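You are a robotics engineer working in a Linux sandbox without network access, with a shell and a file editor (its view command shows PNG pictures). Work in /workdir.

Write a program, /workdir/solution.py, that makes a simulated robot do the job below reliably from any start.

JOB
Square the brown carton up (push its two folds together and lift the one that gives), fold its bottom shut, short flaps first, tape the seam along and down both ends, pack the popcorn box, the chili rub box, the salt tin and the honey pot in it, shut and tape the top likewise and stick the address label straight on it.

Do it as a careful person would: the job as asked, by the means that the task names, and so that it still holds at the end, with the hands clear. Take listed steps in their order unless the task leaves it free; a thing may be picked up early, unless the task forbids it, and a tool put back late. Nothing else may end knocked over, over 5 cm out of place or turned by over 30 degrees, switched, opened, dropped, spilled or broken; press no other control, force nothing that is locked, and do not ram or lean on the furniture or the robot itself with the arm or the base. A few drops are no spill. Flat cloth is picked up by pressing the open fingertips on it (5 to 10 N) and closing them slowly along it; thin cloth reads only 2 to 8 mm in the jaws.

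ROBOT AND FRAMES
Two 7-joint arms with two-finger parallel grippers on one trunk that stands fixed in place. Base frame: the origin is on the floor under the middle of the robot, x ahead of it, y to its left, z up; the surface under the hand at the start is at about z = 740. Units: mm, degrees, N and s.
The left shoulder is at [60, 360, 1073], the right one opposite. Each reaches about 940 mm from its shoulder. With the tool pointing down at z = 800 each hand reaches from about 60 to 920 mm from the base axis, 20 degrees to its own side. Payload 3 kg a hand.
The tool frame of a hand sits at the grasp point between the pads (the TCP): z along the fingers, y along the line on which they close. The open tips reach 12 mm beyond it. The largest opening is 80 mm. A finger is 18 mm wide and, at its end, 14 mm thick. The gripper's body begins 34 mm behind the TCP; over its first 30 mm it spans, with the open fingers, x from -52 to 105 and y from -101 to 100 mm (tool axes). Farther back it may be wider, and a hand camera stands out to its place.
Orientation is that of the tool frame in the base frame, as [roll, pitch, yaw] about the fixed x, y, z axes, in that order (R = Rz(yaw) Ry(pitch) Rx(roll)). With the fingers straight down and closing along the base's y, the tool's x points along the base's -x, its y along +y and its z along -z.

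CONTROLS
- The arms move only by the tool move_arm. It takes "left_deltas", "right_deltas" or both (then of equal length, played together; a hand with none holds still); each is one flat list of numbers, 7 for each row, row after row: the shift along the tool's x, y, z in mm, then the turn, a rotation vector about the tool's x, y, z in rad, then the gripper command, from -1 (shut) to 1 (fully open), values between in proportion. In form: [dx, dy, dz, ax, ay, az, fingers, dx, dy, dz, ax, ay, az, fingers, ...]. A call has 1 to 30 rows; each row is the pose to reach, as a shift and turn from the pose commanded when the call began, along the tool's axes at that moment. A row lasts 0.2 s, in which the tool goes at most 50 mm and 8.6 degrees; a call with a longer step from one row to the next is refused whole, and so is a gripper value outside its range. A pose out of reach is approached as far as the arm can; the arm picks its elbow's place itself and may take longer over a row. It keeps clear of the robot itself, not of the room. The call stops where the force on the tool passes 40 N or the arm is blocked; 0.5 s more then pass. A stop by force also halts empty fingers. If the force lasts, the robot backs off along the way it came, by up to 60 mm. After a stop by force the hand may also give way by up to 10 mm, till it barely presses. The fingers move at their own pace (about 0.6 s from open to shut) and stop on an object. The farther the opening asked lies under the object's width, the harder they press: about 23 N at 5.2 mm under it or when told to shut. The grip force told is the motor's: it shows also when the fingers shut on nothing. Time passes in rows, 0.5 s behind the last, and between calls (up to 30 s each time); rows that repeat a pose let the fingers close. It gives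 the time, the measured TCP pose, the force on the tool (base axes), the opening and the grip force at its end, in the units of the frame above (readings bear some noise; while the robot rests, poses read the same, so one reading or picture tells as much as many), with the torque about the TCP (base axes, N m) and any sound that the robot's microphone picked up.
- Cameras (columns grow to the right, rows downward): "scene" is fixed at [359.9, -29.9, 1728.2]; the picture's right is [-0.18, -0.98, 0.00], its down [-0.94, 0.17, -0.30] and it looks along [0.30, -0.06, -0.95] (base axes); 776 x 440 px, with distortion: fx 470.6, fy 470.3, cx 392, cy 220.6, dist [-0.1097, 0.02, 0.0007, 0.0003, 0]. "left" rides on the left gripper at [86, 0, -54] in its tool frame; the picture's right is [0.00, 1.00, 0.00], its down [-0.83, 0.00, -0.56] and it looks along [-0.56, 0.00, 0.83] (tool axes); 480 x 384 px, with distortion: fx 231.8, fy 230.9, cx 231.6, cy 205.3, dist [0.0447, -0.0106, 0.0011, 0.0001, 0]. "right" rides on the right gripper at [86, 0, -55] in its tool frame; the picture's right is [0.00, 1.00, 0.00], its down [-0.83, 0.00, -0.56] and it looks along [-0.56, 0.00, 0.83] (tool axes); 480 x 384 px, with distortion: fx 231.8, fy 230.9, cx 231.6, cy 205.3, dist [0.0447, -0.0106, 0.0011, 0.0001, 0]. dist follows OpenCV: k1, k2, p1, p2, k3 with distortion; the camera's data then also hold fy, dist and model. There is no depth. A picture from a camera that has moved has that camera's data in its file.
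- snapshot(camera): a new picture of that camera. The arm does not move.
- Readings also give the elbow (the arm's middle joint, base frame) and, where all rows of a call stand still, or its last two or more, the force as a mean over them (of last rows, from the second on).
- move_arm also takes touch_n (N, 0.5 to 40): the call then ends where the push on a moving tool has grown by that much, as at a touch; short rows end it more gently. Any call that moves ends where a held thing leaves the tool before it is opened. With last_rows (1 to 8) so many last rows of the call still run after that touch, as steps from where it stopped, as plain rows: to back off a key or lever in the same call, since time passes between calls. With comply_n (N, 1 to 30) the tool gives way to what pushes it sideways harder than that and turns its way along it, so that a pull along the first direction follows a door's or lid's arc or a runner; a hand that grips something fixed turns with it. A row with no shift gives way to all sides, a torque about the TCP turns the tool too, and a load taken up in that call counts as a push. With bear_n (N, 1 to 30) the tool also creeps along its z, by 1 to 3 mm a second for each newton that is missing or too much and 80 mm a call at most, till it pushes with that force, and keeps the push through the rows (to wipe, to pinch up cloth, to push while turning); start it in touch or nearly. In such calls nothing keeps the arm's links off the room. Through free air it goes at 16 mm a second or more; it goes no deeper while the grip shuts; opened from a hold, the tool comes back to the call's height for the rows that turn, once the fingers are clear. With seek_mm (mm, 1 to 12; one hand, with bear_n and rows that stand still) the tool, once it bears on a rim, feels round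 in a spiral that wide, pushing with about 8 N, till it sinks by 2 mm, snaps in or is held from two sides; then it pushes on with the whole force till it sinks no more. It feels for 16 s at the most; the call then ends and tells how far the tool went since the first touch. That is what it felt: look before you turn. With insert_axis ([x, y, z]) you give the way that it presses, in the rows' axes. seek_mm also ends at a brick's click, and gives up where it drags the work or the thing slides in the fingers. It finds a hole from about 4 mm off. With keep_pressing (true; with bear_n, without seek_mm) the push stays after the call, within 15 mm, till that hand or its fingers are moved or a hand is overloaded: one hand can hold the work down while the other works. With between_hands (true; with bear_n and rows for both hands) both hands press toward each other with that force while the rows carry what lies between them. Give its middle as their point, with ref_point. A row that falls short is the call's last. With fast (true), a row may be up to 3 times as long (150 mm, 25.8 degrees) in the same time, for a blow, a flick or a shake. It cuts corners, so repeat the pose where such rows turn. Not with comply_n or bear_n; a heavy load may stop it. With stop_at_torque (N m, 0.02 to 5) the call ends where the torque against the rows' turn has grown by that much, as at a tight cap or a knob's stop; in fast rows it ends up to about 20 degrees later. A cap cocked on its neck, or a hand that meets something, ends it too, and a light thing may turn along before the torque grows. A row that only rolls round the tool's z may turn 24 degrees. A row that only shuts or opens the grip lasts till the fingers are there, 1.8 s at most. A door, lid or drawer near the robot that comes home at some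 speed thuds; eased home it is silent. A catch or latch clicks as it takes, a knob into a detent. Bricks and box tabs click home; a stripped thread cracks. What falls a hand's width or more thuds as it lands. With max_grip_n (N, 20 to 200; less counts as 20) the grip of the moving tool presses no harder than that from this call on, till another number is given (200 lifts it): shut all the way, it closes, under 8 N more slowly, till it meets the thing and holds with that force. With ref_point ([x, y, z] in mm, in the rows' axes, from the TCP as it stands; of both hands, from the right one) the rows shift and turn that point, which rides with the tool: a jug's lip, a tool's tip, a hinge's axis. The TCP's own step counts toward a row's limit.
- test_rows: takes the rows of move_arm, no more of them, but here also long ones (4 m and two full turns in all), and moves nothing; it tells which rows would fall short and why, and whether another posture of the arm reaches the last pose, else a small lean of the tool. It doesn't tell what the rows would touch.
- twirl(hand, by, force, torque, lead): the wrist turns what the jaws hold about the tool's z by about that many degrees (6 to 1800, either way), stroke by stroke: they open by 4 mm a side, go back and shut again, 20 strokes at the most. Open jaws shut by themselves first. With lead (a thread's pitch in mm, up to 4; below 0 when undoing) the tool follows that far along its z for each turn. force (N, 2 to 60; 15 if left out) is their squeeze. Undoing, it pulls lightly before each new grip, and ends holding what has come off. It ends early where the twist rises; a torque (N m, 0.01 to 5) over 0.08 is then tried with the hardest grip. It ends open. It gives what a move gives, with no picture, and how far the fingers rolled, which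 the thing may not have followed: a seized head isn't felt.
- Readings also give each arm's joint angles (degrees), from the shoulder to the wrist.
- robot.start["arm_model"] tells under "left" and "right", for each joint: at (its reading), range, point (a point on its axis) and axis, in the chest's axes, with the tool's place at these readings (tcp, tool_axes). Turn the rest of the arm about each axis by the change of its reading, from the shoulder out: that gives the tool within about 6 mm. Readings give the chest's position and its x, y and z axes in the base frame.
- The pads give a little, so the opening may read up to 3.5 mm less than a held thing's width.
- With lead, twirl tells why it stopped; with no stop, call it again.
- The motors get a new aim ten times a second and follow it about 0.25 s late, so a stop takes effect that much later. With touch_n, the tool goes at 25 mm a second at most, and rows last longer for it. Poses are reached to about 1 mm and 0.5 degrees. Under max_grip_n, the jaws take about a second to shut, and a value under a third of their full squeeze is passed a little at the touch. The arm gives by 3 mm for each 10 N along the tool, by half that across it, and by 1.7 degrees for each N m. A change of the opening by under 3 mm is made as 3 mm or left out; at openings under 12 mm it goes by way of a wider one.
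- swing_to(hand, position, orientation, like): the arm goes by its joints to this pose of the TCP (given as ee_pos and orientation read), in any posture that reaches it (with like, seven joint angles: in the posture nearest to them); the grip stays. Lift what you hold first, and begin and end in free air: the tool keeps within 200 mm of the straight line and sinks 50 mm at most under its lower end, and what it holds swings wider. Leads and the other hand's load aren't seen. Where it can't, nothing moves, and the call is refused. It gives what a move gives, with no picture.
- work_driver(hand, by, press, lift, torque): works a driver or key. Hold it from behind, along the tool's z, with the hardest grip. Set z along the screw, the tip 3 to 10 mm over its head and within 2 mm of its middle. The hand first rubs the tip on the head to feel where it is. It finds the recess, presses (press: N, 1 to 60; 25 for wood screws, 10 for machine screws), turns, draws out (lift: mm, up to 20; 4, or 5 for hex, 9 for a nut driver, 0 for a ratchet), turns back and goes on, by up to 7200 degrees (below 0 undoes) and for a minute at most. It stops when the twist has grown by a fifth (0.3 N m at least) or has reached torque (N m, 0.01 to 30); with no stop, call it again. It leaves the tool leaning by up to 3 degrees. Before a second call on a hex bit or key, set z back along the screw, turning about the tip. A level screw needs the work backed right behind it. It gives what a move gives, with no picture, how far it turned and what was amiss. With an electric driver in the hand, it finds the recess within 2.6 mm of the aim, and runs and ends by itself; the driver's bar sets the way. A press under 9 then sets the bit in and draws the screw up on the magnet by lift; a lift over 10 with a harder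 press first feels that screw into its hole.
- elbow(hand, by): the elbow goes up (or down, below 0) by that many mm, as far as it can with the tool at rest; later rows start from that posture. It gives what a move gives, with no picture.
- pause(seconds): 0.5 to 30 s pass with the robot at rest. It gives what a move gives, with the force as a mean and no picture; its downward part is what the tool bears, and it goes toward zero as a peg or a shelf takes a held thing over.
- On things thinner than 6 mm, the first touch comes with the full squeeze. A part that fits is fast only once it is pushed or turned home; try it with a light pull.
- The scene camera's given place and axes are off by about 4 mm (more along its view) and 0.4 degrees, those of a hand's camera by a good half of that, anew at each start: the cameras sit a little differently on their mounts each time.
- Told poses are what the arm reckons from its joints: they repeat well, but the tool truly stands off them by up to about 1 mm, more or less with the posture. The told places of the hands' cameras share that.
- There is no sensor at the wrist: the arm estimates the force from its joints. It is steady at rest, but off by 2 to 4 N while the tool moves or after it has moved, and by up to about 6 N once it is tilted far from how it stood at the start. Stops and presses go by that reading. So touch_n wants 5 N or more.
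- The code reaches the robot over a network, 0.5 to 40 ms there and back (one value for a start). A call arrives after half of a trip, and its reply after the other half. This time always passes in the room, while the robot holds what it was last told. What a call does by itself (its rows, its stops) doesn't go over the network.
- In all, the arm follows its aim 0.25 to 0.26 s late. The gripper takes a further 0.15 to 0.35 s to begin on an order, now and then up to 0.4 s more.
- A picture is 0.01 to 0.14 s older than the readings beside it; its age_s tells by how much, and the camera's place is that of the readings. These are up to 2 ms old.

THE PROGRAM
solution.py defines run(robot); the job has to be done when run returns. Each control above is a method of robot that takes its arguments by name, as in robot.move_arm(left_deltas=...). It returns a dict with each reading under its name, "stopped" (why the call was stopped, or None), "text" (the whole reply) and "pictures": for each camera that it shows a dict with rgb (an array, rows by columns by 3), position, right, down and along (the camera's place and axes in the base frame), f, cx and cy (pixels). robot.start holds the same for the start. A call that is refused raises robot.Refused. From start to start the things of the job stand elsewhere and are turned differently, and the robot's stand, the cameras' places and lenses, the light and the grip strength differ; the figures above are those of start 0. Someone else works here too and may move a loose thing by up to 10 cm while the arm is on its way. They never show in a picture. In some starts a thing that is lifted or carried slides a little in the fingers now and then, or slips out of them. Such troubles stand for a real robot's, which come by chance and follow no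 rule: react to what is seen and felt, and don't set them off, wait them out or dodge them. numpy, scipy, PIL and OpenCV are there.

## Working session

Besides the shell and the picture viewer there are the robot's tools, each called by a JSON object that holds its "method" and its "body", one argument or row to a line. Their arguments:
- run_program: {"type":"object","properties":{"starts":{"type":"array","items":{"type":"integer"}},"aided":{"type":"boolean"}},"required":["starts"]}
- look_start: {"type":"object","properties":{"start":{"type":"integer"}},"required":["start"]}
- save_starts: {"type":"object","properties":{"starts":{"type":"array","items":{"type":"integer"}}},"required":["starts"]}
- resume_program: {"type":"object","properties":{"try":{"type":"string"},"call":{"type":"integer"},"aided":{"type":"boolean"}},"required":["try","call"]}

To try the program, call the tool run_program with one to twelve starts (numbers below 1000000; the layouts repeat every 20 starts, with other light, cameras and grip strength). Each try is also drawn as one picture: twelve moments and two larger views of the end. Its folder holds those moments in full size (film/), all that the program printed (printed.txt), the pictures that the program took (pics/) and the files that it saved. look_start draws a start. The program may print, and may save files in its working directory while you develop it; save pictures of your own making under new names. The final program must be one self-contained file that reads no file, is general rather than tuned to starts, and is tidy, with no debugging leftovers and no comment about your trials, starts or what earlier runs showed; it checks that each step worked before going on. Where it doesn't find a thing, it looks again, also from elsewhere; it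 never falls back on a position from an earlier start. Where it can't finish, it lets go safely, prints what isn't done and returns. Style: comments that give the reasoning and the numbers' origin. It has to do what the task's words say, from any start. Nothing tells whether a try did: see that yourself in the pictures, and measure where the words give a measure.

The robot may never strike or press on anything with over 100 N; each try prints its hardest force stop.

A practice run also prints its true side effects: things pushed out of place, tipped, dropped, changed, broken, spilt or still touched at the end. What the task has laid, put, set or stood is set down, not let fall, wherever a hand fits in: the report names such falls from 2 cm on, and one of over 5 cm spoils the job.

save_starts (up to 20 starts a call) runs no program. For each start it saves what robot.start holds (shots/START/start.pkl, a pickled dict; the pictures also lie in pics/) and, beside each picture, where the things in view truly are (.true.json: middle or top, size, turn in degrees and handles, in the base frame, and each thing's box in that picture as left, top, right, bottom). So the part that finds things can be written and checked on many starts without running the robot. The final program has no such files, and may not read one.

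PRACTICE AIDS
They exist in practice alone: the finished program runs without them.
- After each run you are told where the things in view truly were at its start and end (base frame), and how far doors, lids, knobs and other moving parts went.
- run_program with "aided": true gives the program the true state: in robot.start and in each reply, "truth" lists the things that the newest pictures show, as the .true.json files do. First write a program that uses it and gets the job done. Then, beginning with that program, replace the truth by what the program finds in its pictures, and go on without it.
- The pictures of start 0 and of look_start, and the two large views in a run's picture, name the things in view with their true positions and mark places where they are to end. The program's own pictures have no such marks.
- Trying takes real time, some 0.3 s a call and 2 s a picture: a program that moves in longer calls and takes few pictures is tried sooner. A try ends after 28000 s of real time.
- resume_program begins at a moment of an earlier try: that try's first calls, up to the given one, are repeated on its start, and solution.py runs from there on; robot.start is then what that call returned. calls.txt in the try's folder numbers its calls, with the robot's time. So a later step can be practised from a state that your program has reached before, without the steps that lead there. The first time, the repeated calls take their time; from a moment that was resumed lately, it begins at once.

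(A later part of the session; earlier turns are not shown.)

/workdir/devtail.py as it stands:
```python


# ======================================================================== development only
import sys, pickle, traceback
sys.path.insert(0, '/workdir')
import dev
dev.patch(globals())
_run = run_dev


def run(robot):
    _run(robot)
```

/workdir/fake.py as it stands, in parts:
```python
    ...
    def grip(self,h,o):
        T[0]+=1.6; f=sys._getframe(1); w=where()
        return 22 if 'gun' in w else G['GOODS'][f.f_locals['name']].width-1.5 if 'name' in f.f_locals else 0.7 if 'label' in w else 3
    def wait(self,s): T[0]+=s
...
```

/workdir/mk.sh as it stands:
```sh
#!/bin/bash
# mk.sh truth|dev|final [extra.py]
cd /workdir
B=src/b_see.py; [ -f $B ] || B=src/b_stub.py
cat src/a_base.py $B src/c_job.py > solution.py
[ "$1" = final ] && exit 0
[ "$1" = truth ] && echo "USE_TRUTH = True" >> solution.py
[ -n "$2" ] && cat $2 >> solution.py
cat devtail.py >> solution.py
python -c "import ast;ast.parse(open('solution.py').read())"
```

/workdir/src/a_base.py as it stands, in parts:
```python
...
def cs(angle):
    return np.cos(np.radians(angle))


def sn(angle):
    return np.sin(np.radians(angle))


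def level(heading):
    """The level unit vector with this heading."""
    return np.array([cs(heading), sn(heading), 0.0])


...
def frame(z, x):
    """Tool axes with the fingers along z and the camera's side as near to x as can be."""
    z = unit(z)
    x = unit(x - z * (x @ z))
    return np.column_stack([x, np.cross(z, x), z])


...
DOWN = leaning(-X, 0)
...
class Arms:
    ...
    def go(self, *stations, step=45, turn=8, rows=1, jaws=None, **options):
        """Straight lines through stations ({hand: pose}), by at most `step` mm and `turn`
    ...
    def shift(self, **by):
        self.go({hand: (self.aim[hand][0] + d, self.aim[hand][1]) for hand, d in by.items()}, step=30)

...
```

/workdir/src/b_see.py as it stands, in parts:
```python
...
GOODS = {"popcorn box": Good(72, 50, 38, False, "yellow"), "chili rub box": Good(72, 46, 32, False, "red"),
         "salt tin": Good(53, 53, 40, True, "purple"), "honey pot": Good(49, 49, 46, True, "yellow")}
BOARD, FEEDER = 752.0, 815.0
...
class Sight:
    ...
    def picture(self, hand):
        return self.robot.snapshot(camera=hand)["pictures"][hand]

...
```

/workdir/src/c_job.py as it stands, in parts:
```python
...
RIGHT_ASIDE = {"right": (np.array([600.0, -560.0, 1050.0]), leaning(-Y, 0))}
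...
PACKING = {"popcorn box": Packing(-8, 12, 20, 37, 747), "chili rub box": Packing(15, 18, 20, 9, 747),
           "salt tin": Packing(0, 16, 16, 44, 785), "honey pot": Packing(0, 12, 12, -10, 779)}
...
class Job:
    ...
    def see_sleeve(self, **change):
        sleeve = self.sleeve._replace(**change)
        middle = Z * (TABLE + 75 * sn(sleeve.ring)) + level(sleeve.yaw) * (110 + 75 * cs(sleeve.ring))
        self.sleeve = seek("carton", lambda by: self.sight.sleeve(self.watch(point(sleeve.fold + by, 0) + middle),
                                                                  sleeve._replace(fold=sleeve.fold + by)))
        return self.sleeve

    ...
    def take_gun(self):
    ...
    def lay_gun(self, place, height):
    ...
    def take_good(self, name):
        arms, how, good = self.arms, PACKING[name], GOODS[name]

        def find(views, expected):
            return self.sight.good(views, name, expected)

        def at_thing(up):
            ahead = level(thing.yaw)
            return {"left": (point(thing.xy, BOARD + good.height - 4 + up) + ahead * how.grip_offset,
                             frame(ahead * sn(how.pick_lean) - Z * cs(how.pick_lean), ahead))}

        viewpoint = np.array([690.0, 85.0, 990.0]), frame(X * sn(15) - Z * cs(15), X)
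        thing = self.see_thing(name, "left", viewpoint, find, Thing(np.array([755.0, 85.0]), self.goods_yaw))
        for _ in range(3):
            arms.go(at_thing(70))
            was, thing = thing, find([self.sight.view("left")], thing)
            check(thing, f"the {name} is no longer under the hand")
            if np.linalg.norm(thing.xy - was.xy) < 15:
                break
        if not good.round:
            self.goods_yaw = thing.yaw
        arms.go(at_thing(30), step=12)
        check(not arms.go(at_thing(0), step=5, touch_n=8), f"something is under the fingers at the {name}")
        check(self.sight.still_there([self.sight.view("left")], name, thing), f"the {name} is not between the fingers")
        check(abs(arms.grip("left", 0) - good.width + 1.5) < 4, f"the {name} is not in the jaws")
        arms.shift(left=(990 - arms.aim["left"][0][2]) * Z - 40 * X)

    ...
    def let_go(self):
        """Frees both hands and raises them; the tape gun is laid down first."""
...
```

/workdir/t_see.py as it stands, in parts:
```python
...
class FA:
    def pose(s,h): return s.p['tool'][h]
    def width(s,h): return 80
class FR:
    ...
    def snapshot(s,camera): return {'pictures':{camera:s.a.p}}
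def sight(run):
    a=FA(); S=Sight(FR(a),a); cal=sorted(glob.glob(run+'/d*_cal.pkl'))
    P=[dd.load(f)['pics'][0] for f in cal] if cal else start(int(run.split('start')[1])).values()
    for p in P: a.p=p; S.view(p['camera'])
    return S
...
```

```bash
cd /workdir && cat runs/060_start29/log.txt | cut -c1-220 | head -120; cat runs/061_start29/log.txt | cut -c1-220
```

```text
   mount right (-1.5,-1.3,0.1)
[2] d1 gun  ((617.9,-559.8),-5.4) ERR (-0.7,-1.3,-0.4) s1.00 p1.00
[4] d2 gun  ((618.3,-559.2),-5.1) ERR (-0.3,-0.7,-0.1) s0.94 p1.00
   mount left (-0.6,-2.9,0.5)
[16] d4 sleeve  ((615.9,-78.1),-97,1.6) ERR (-1.5,-0.3,0,-0.4) s0.82
      q (32,38,10,71,4,63,-52) (-35,10,28,114,9,60,-102) aimerr ['(-0,0,0.3)', '(0.3,0.3,0)']
   feel drag_sleeve -4 (3.3,5.2,9.2)
[26] d5 sleeve  ((555.4,-198.3),-59.8,2) ERR (-1.6,2.5,0.2,-0) s0.81
      q (37,40,9,68,3,64,-48) (-40,6,27,118,10,60,-108) aimerr ['(0.1,0.3,0.1)', '(-0.2,0.1,-0.4)']
   feel pop_sleeve 12 (6.8,11.4,18.6,21.9,29.3)
[39] d6 sleeve  ((551,-197),-59.2,13.6) ERR (-3,0.7,0.8,-0.6) s0.82
      q (36,40,10,66,2,66,-47) (-38,5,26,116,11,63,-108) aimerr ['(-0.3,-0.2,0.4)', '(-0.3,0.3,0.3)']
[52] d7 sleeve  ((552.1,-200.9),-59.3,89.3) ERR (-1.9,-1.2,0.7,1) s0.79
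      q (39,38,3,61,7,73,-50) (-33,2,21,111,12,70,-106) aimerr ['(-0.5,-0.2,-0.4)', '(0.2,-0.4,0.4)']
[64] d8 box  ((591.9,-215.3),56.8,-14.3,(-0.3,-0.1),(0,-0.2),True) ERR (-1.7,-0.4,-0.2,-0.2,-0.3,0,-0.1,-0.2) s0.68
      q (34,22,4,69,8,82,-53) (-36,-5,31,102,15,84,-97) aimerr ['(0.1,-0.3,0.2)', '(-0.5,-0.5,-0.1)']
[72] d9 box  ((589.2,-220),57.2,-0.5,(97.6,87.2),(0.3,0.1),True) ERR (-0.9,0.3,0.2,-0.1,0.4,0.5,0.2,0.1) s0.73
      q (35,21,2,70,9,82,-53) (-38,-6,32,102,15,84,-97) aimerr ['(0.1,-0.5,-0.2)', '(0.1,0.3,-0.8)']
[81] d10 box  ((604.1,-216.1),10.3,-0.9,(99,88),(-0.9,0.2),True) ERR (-1.4,-0.4,0.3,-0.3,1.9,1.4,-1,0.1) s0.84
      q (34,24,3,65,8,84,-53) (-28,-3,24,100,13,84,-96) aimerr ['(0.5,0.4,-0.6)', '(-0.4,0.8,-0.7)']
[89] d11 box  ((603.7,-215.7),10.3,-0.8,(90,90),(51.7,52.7),True) ERR (-0.6,0.1,0.3,-0,-7.1,2.3,-0.9,0) s0.90
      q (31,24,8,66,6,83,-52) (-32,-3,27,100,14,84,-96) aimerr ['(-0.4,-0.4,0.3)', '(-0.3,0.7,0)']
   feel tape_seam -13 (17.3,20.1)
[96] d12 gun  ((585.4,-714.1),-0.7) ERR None s0.99 p1.00
[98] d13 gun  ((585.7,-714),-0.6) ERR (-0.3,-1,-0.6) s0.96 p1.00
   [104] free L (1,0.1,20.2) R (-2.8,2.8,-4.9) w 79.2 21.9
      in hand red tape gun (-40.6,17.5,0.4) -170.0 90
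   feel tape_seam -120 (6.3)
   feel tape_seam 9 (8.4)
   [111] top L (1.5,0.2,18.2) R (-1,1.1,3.9) w 79.2 21.9
   [112] mid L (1.4,0.7,18.3) R (-0.9,1.1,5.3) w 79.5 21.9
   feel tape_seam -11 (15.3,16.8)
   [118] round L (-4.1,1.3,18.1) R (-1.1,1.4,-3.6) w 80.1 21.9
   [119] down L (-0.5,2.1,17.2) R (-9.3,0.7,-3) w 80.1 21.9
   [120] 50 L (0.5,1.2,16.1) R (-5.2,1.3,-3.1) w 80.1 21.9
   [121] tape_seam:842 STOP None ['heard: snap']
   [121] 42 L (-0.4,1.8,16.9) R (-4.2,0.7,-2.7) w 80.1 21.9
   [125] cut L (0.3,1.8,0.3) R (-2,-0.4,-4.3) w 80.1 21.9
      in hand red tape gun (-39.8,16.8,1) 0.0 1
[135] d16 box  ((605.6,-214.1),11.6,-2,(90,90),(90,90),True) ERR (-1,0.4,0.6,-1.2,-7,-0.3,-0.3,-0.2) s0.71
      q (36,24,1,66,9,83,-54) (-29,-3,24,100,14,84,-96) aimerr ['(-0.4,-0.7,0.5)', '(-0,-0.2,-0.1)']
   feel flip_box 71 (4.1,8.9,12.2,15.9)
[155] d17 box  ((620.1,-339.7),-0.4,0.6,(0,2),(-3.8,0.6),False) ERR (-2,-0.9,-0.4,-0.2,0,2,-3.6,-0.2) s0.79
      q (30,45,28,46,-12,83,-41) (-27,0,13,106,12,76,-107) aimerr ['(0.5,0.6,0.5)', '(-0.2,-0.5,-0.2)']
[165] d18 box  ((600.3,-239.1),54.9,0.4,(-0.5,0.3),(0.1,0.1),False) ERR (-1.2,-1,-0.1,-0.4,-0.5,0.3,0.3,0) s0.70
      q (33,25,8,76,6,72,-52) (-32,-4,26,111,14,74,-100) aimerr ['(-0.2,0.3,-0.2)', '(0,0.2,0)']
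[173] d19 box  ((599.3,-237.2),55.3,0.7,(-0.5,-0.4),(-71.6,-70.1),False) ERR (-1.2,0.9,0.3,-0.1,-0.5,-0.4,1,2) s0.83
      q (34,24,6,76,8,72,-53) (-33,-4,27,111,14,74,-100) aimerr ['(-0,-0.3,0.2)', '(-0.2,-0,0.4)']
[176] d20 good popcorn box None ERR ((711,8),-2) s0.92 p0.00
[178] d21 good popcorn box ((711.1,6.8),-2.4) ERR (0.1,-1.2,-0.4) s1.00 p0.11
[180] d22 good popcorn box ((710.8,6.2),-2.2) ERR (-0.2,-1.8,-0.2) s0.97 p0.78
   [184] popcorn box L (0.3,1.2,-0.7) R (-1,0.7,1.8) w 71.7 79.8
      in hand popcorn box (5.4,-1,15.8) -125.0 8
   [188] stow_good:894 STOP stopped in row 9 (left hand): the force on the tool changed by as much as was asked; the commanded pose now lies on the row's line, as far along as the tool got []
   [188] touched L (1,1.1,0.8) R (-1.6,1.4,2) w 71.7 79.8
   [190] packed L (-1.1,-0.1,-0.3) R (-1.2,0.7,1) w 80.1 79.8
[195] d25 good chili rub box ((715.9,110.4),-2.8) ERR (-0.1,-3.6,-0.8) s1.00 p0.56
[197] d26 good chili rub box ((715.3,111.5),-2.6) ERR (-0.7,-2.5,-0.6) s0.99 p0.33
   [201] chili rub box L (1,0.9,-0.1) R (-1.6,-0.5,-0.1) w 71.7 79.8
      in hand chili rub box (-17.4,-1.2,5.5) -125.0 2
   [205] stow_good:894 STOP stopped in row 9 (left hand): the force on the tool changed by as much as was asked; the commanded pose now lies on the row's line, as far along as the tool got []
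   [205] touched L (2,1.2,1.8) R (-1.4,-0.8,1.5) w 71.7 79.8
   [207] packed L (-0.1,2.3,0.4) R (-1.5,0.1,-0.5) w 80.1 79.8
[212] d29 good salt tin ((806.9,3.8),-3.9) ERR (-0.1,-3.2,-1.9) s1.00 p1.00
[214] d30 good salt tin ((807.3,4.8),-8.7) ERR (0.3,-2.2,-6.7) s0.94 p0.70
   [218] salt tin L (-0.9,0.8,0.3) R (-3.5,-0.7,0.8) w 51.6 79.8
      in hand salt tin (-5,-1.4,14.2) -118.0 0
   [222] stow_good:894 STOP stopped in row 9 (left hand): the force on the tool changed by as much as was asked; the commanded pose now lies on the row's line, as far along as the tool got []
   [222] touched L (-0.8,0.6,1.1) R (-4,-1.5,-0.1) w 51.6 79.8
   [224] packed L (1.4,0.7,-1.4) R (-3.5,-1.1,-0.2) w 79.5 79.8
[229] d33 good honey pot ((810.3,104.4),-1) ERR (-0.7,-2.6,1) s1.00 p0.80
[231] d34 good honey pot ((812.1,104.5),-2.9) ERR (1.1,-2.5,-0.9) s1.00 p0.50
LET GO Trouble('the honey pot is not in the jaws')
EXC SystemError('abort') ['run:1058', 'insist:1049', 'let_go2:85']
real 1122 cpu 22
LET GO None
   mount left (-0.8,-3,0.8)
   mount right (-1.1,0,-0.1)
[239] d2 box  ((599.6,-237.8),55.2,0.3,(-1.3,0.5),(-72.1,-72.3),False) ERR (-0.9,0.4,0.2,-0.5,-1.3,0.5,0.5,-0.3) s0.82
      q (31,24,10,76,5,72,-52) (-29,-4,23,111,14,74,-100) aimerr ['(0.3,0.2,-0.2)', '(0.4,-0.6,-0.4)']
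[242] d3 good honey pot ((760.8,123.9),-2.6) ERR (-0.2,-3.1,-0.6) s1.00 p1.00
[244] d4 good honey pot ((761.7,123.8),-2.6) ERR (0.7,-3.2,-0.6) s1.00 p0.40
[247] d5 good honey pot ((760.9,123.9),-2.6) ERR (-0.1,-3.1,-0.6) s0.87 p0.50
   [250] honey pot L (0,1.7,-2.3) R (-1,-0.1,1.2) w 48.0 79.8
      in hand honey pot (-4.7,-0.5,20) -124.0 0
   [254] stow_good:900 STOP stopped in row 8 (left hand): the force on the tool changed by as much as was asked; the commanded pose now lies on the row's line, as far along as the tool got []
   [254] touched L (-0.2,0.4,0.7) R (-1.5,-1,0) w 48.0 79.8
   [256] packed L (0.3,-1.1,-1.1) R (-1.5,-1.1,0.2) w 79.8 79.8
[261] d8 box  ((599.7,-237.4),55.2,0.5,(-0.9,0.2),(-72.4,-72.7),False) ERR (-0.8,0.8,0.2,-0.3,-0.9,0.2,0.2,-0.7) s0.81
      q (31,24,9,76,6,72,-52) (-26,-3,20,111,14,74,-100) aimerr ['(-0,1,-0.9)', '(-0.3,-0.2,0.5)']
[270] d9 box  ((600,-235.5),55,0.8,(89.6,93.2),(-72.3,-72.6),False) ERR (-0.5,0.6,0,0,-1.5,0.2,0.2,-0.6) s0.95
      q (33,24,7,76,7,72,-52) (-37,-4,31,112,15,74,-101) aimerr ['(0.5,1,0)', '(0.4,0.4,0.2)']
[278] d10 box  ((599.8,-235.4),55.2,0.3,(90,92.7),(7.1,6.7),False) ERR (-0.6,0.7,0.2,-0.5,-1.1,-0.2,-0.1,-0.6) s0.79
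      q (31,24,10,77,6,72,-52) (-38,-4,32,112,15,74,-100) aimerr ['(-0.2,1,-0.4)', '(-0,1,-0.1)']
[287] d11 box  ((603.3,-215.6),10.3,0.6,(92.2,93.3),(6,0.5),False) ERR (-0.1,-0.2,0.3,-0.2,1.2,0.4,-1.2,0.3) s0.87
      q (29,22,10,80,6,71,-54) (-25,-3,22,111,14,73,-98) aimerr ['(0.6,1.3,0)', '(-0.5,0,-0.1)']
[296] d12 box  ((602.9,-215.2),10.2,0.8,(90,90),(41.9,41.9),False) ERR (-0.4,0.2,0.2,0,-1.1,-2.9,1.1,0.7) s0.93
      q (34,22,4,80,9,71,-55) (-30,-3,26,111,14,73,-98) aimerr ['(0.2,-0.3,-0.2)', '(-0.6,0.1,1)']
   feel tape_seam -13 (18.4,22.1)
[303] d13 gun  ((585.6,-714.5),-0.9) ERR None s0.99 p1.00
[305] d14 gun  ((585.9,-714.4),-0.8) ERR (-0.1,-1.4,-0.8) s0.91 p1.00
   [307] gun low L (-3.6,3.9,22.6) R (-3.4,0.7,1.1) w 78.9 60.0
      in hand red tape gun (-38.9,19.6,-0.2) 0.0 0
   [314] free L (-2.7,1.1,22.3) R (-1.9,1,-2.5) w 79.2 21.9
      in hand red tape gun (-39.7,18,-0.7) -170.0 90
   feel tape_seam -120 (6)
   feel tape_seam 9 (10.4)
   [321] top L (-2.6,0.5,22) R (-2.3,0.7,4.6) w 79.2 21.9
   [322] mid L (-2.2,0.4,21.8) R (-1.1,3.3,5.4) w 79.2 21.9
   feel tape_seam -11 (15.1,18.7)
   [328] round L (-6.8,5.1,21.1) R (-0.9,1.7,-3) w 79.8 21.9
   [329] down L (-3.7,2.6,20.1) R (-8.6,1.8,-3.1) w 79.8 21.9
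   [330] 50 L (-3.9,2.6,20.2) R (-5,1.7,-4) w 79.8 21.9
   [332] tape_seam:851 STOP None ['heard: snap']
   [334] cut L (0.7,2.9,1.8) R (-2.7,1.5,-4) w 79.8 21.9
      in hand red tape gun (-40,16.9,-0.6) 0.0 1
[344] d18 box  ((604.5,-215.1),10.2,1.2,(90,90),(90,90),False) ERR (-1.1,0,-0.8,0.4,-2,-2.9,-0.5,-0.3) s0.71
      q (33,22,5,80,8,71,-55) (-28,-3,24,111,14,73,-98) aimerr ['(0.5,-0.3,-0.1)', '(-0.1,0.5,0.4)']
[347] d19 label  ((518.2,20.4),20.2) ERR (-0.8,0.4,0.2) s1.00 p1.00
   [350] label near L (0.2,1.2,0.2) R (-2.7,-0.2,-0.5) w 31.5 79.8
   [355] pinched L (0.5,5.3,10.1) R (-2.3,0.7,-0.5) w 0.6 79.8
   [357] label over L (0.3,2.7,-1.8) R (-2.6,0.5,1.3) w 0.3 79.8
      in hand address label (-0.3,-9.8,56.1) -80.0 40
[368] d22 box  ((603.8,-215.4),10.7,0.9,(90,90),(90,90),False) ERR (-0.9,-0.2,-0.3,0.1,-1.8,-2.9,-0.4,-0.3) s0.82
      q (27,22,12,80,5,71,-53) (-38,-3,34,111,14,73,-98) aimerr ['(0.6,-0.4,0.1)', '(0,0.5,-0.4)']
[368] d23 label  ((595.7,-178.3),10.4) ERR (-1.3,1.7,0.4) s1.00 p1.00
   feel press_label -5 (6.4,10)
[380] d24 box  ((603.8,-215.6),10.6,1.4,(90,90),(90,90),False) ERR (-0.8,-0.4,-0.4,0.6,-1.8,-2.9,-0.4,-0.3) s0.83
      q (36,22,1,80,10,71,-56) (-33,-3,30,111,14,73,-98) aimerr ['(-0,-0.2,0.4)', '(-0.1,0.3,-0.2)']
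[380] d25 label  ((595.9,-178.8),10.2) ERR (-1.1,1.2,0.2) s1.00 p1.00
real 547 cpu 12
```

```bash
cd /workdir && python - <<'E'
s=open('src/c_job.py').read()
s=s.replace("viewpoint = np.array([690.0, 85.0, 990.0]), frame","viewpoint = np.array([705.0, 5.0, 990.0]), frame")
open('src/c_job.py','w').write(s)
E
cat > x3.py <<'E'
def experiment(robot):
    j=Job(robot); a=j.arms
    def inhand(h,name,tag):
        p=j.sight.picture(h); T=p['truth']; o,R=a.pose(h); dev.SAVE('hand',[p],tag=tag,name=name,T=T,width=a.width(h))
        t=T.get(name); dev.log('     ',tag,name,'w',a.width(h),t and (dev.fmt(R.T@(t['centre']-o)),t['centre'],t.get('yaw'),t.get('tilt')))
    def guard(f,h,name):
        try: f()
        except Trouble as e:
            dev.log('TROUBLE',name,str(e)[:300],'| pose',dev.fmt(a.pose(h)[0]),'w',a.width(h),a.sounds); dev.log(a.now['text'][:600]); a.wait(1); inhand(h,name,'after')
            T={t['name']:t for t in robot.snapshot(camera='scene')['truth']}; dev.log('     scene',T.get(name)); j.let_go(); inhand(h,name,'up')
    def gun():
        j.take_gun(); home=j.gun; a.shift(right=230*Z)
        carry={"right":(np.array([520.,-560,1100]),DOWN)}
        a.go(carry,{"right":(np.array([520.,-450,1150]),frame(Y,Z))}); inhand('right','red tape gun','hang')
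        a.go(carry); j.lay_gun(home,1000); a.go(RIGHT_ASIDE)
    def good(name):
        j.take_good(name); top=a.aim['left']
        a.go({'left':(np.array([620.,-200,990]),frame(level(-35)*sn(18)-Z*cs(18),level(-35)))},{'left':top}); inhand('left',name,'back')
        low=top[0]+40*X; low[2]=BOARD+GOODS[name].height-4
        a.go({'left':(low+10*Z,top[1])},step=30); a.go({'left':(low,top[1])},step=5); a.grip('left',80); a.shift(left=100*Z)
    j.see_sleeve()
    guard(gun,'right','red tape gun')
    for name in PACKING: guard(lambda: good(name),'left',name)
E
./mk.sh dev x3.py
```

```text
(no output)
```

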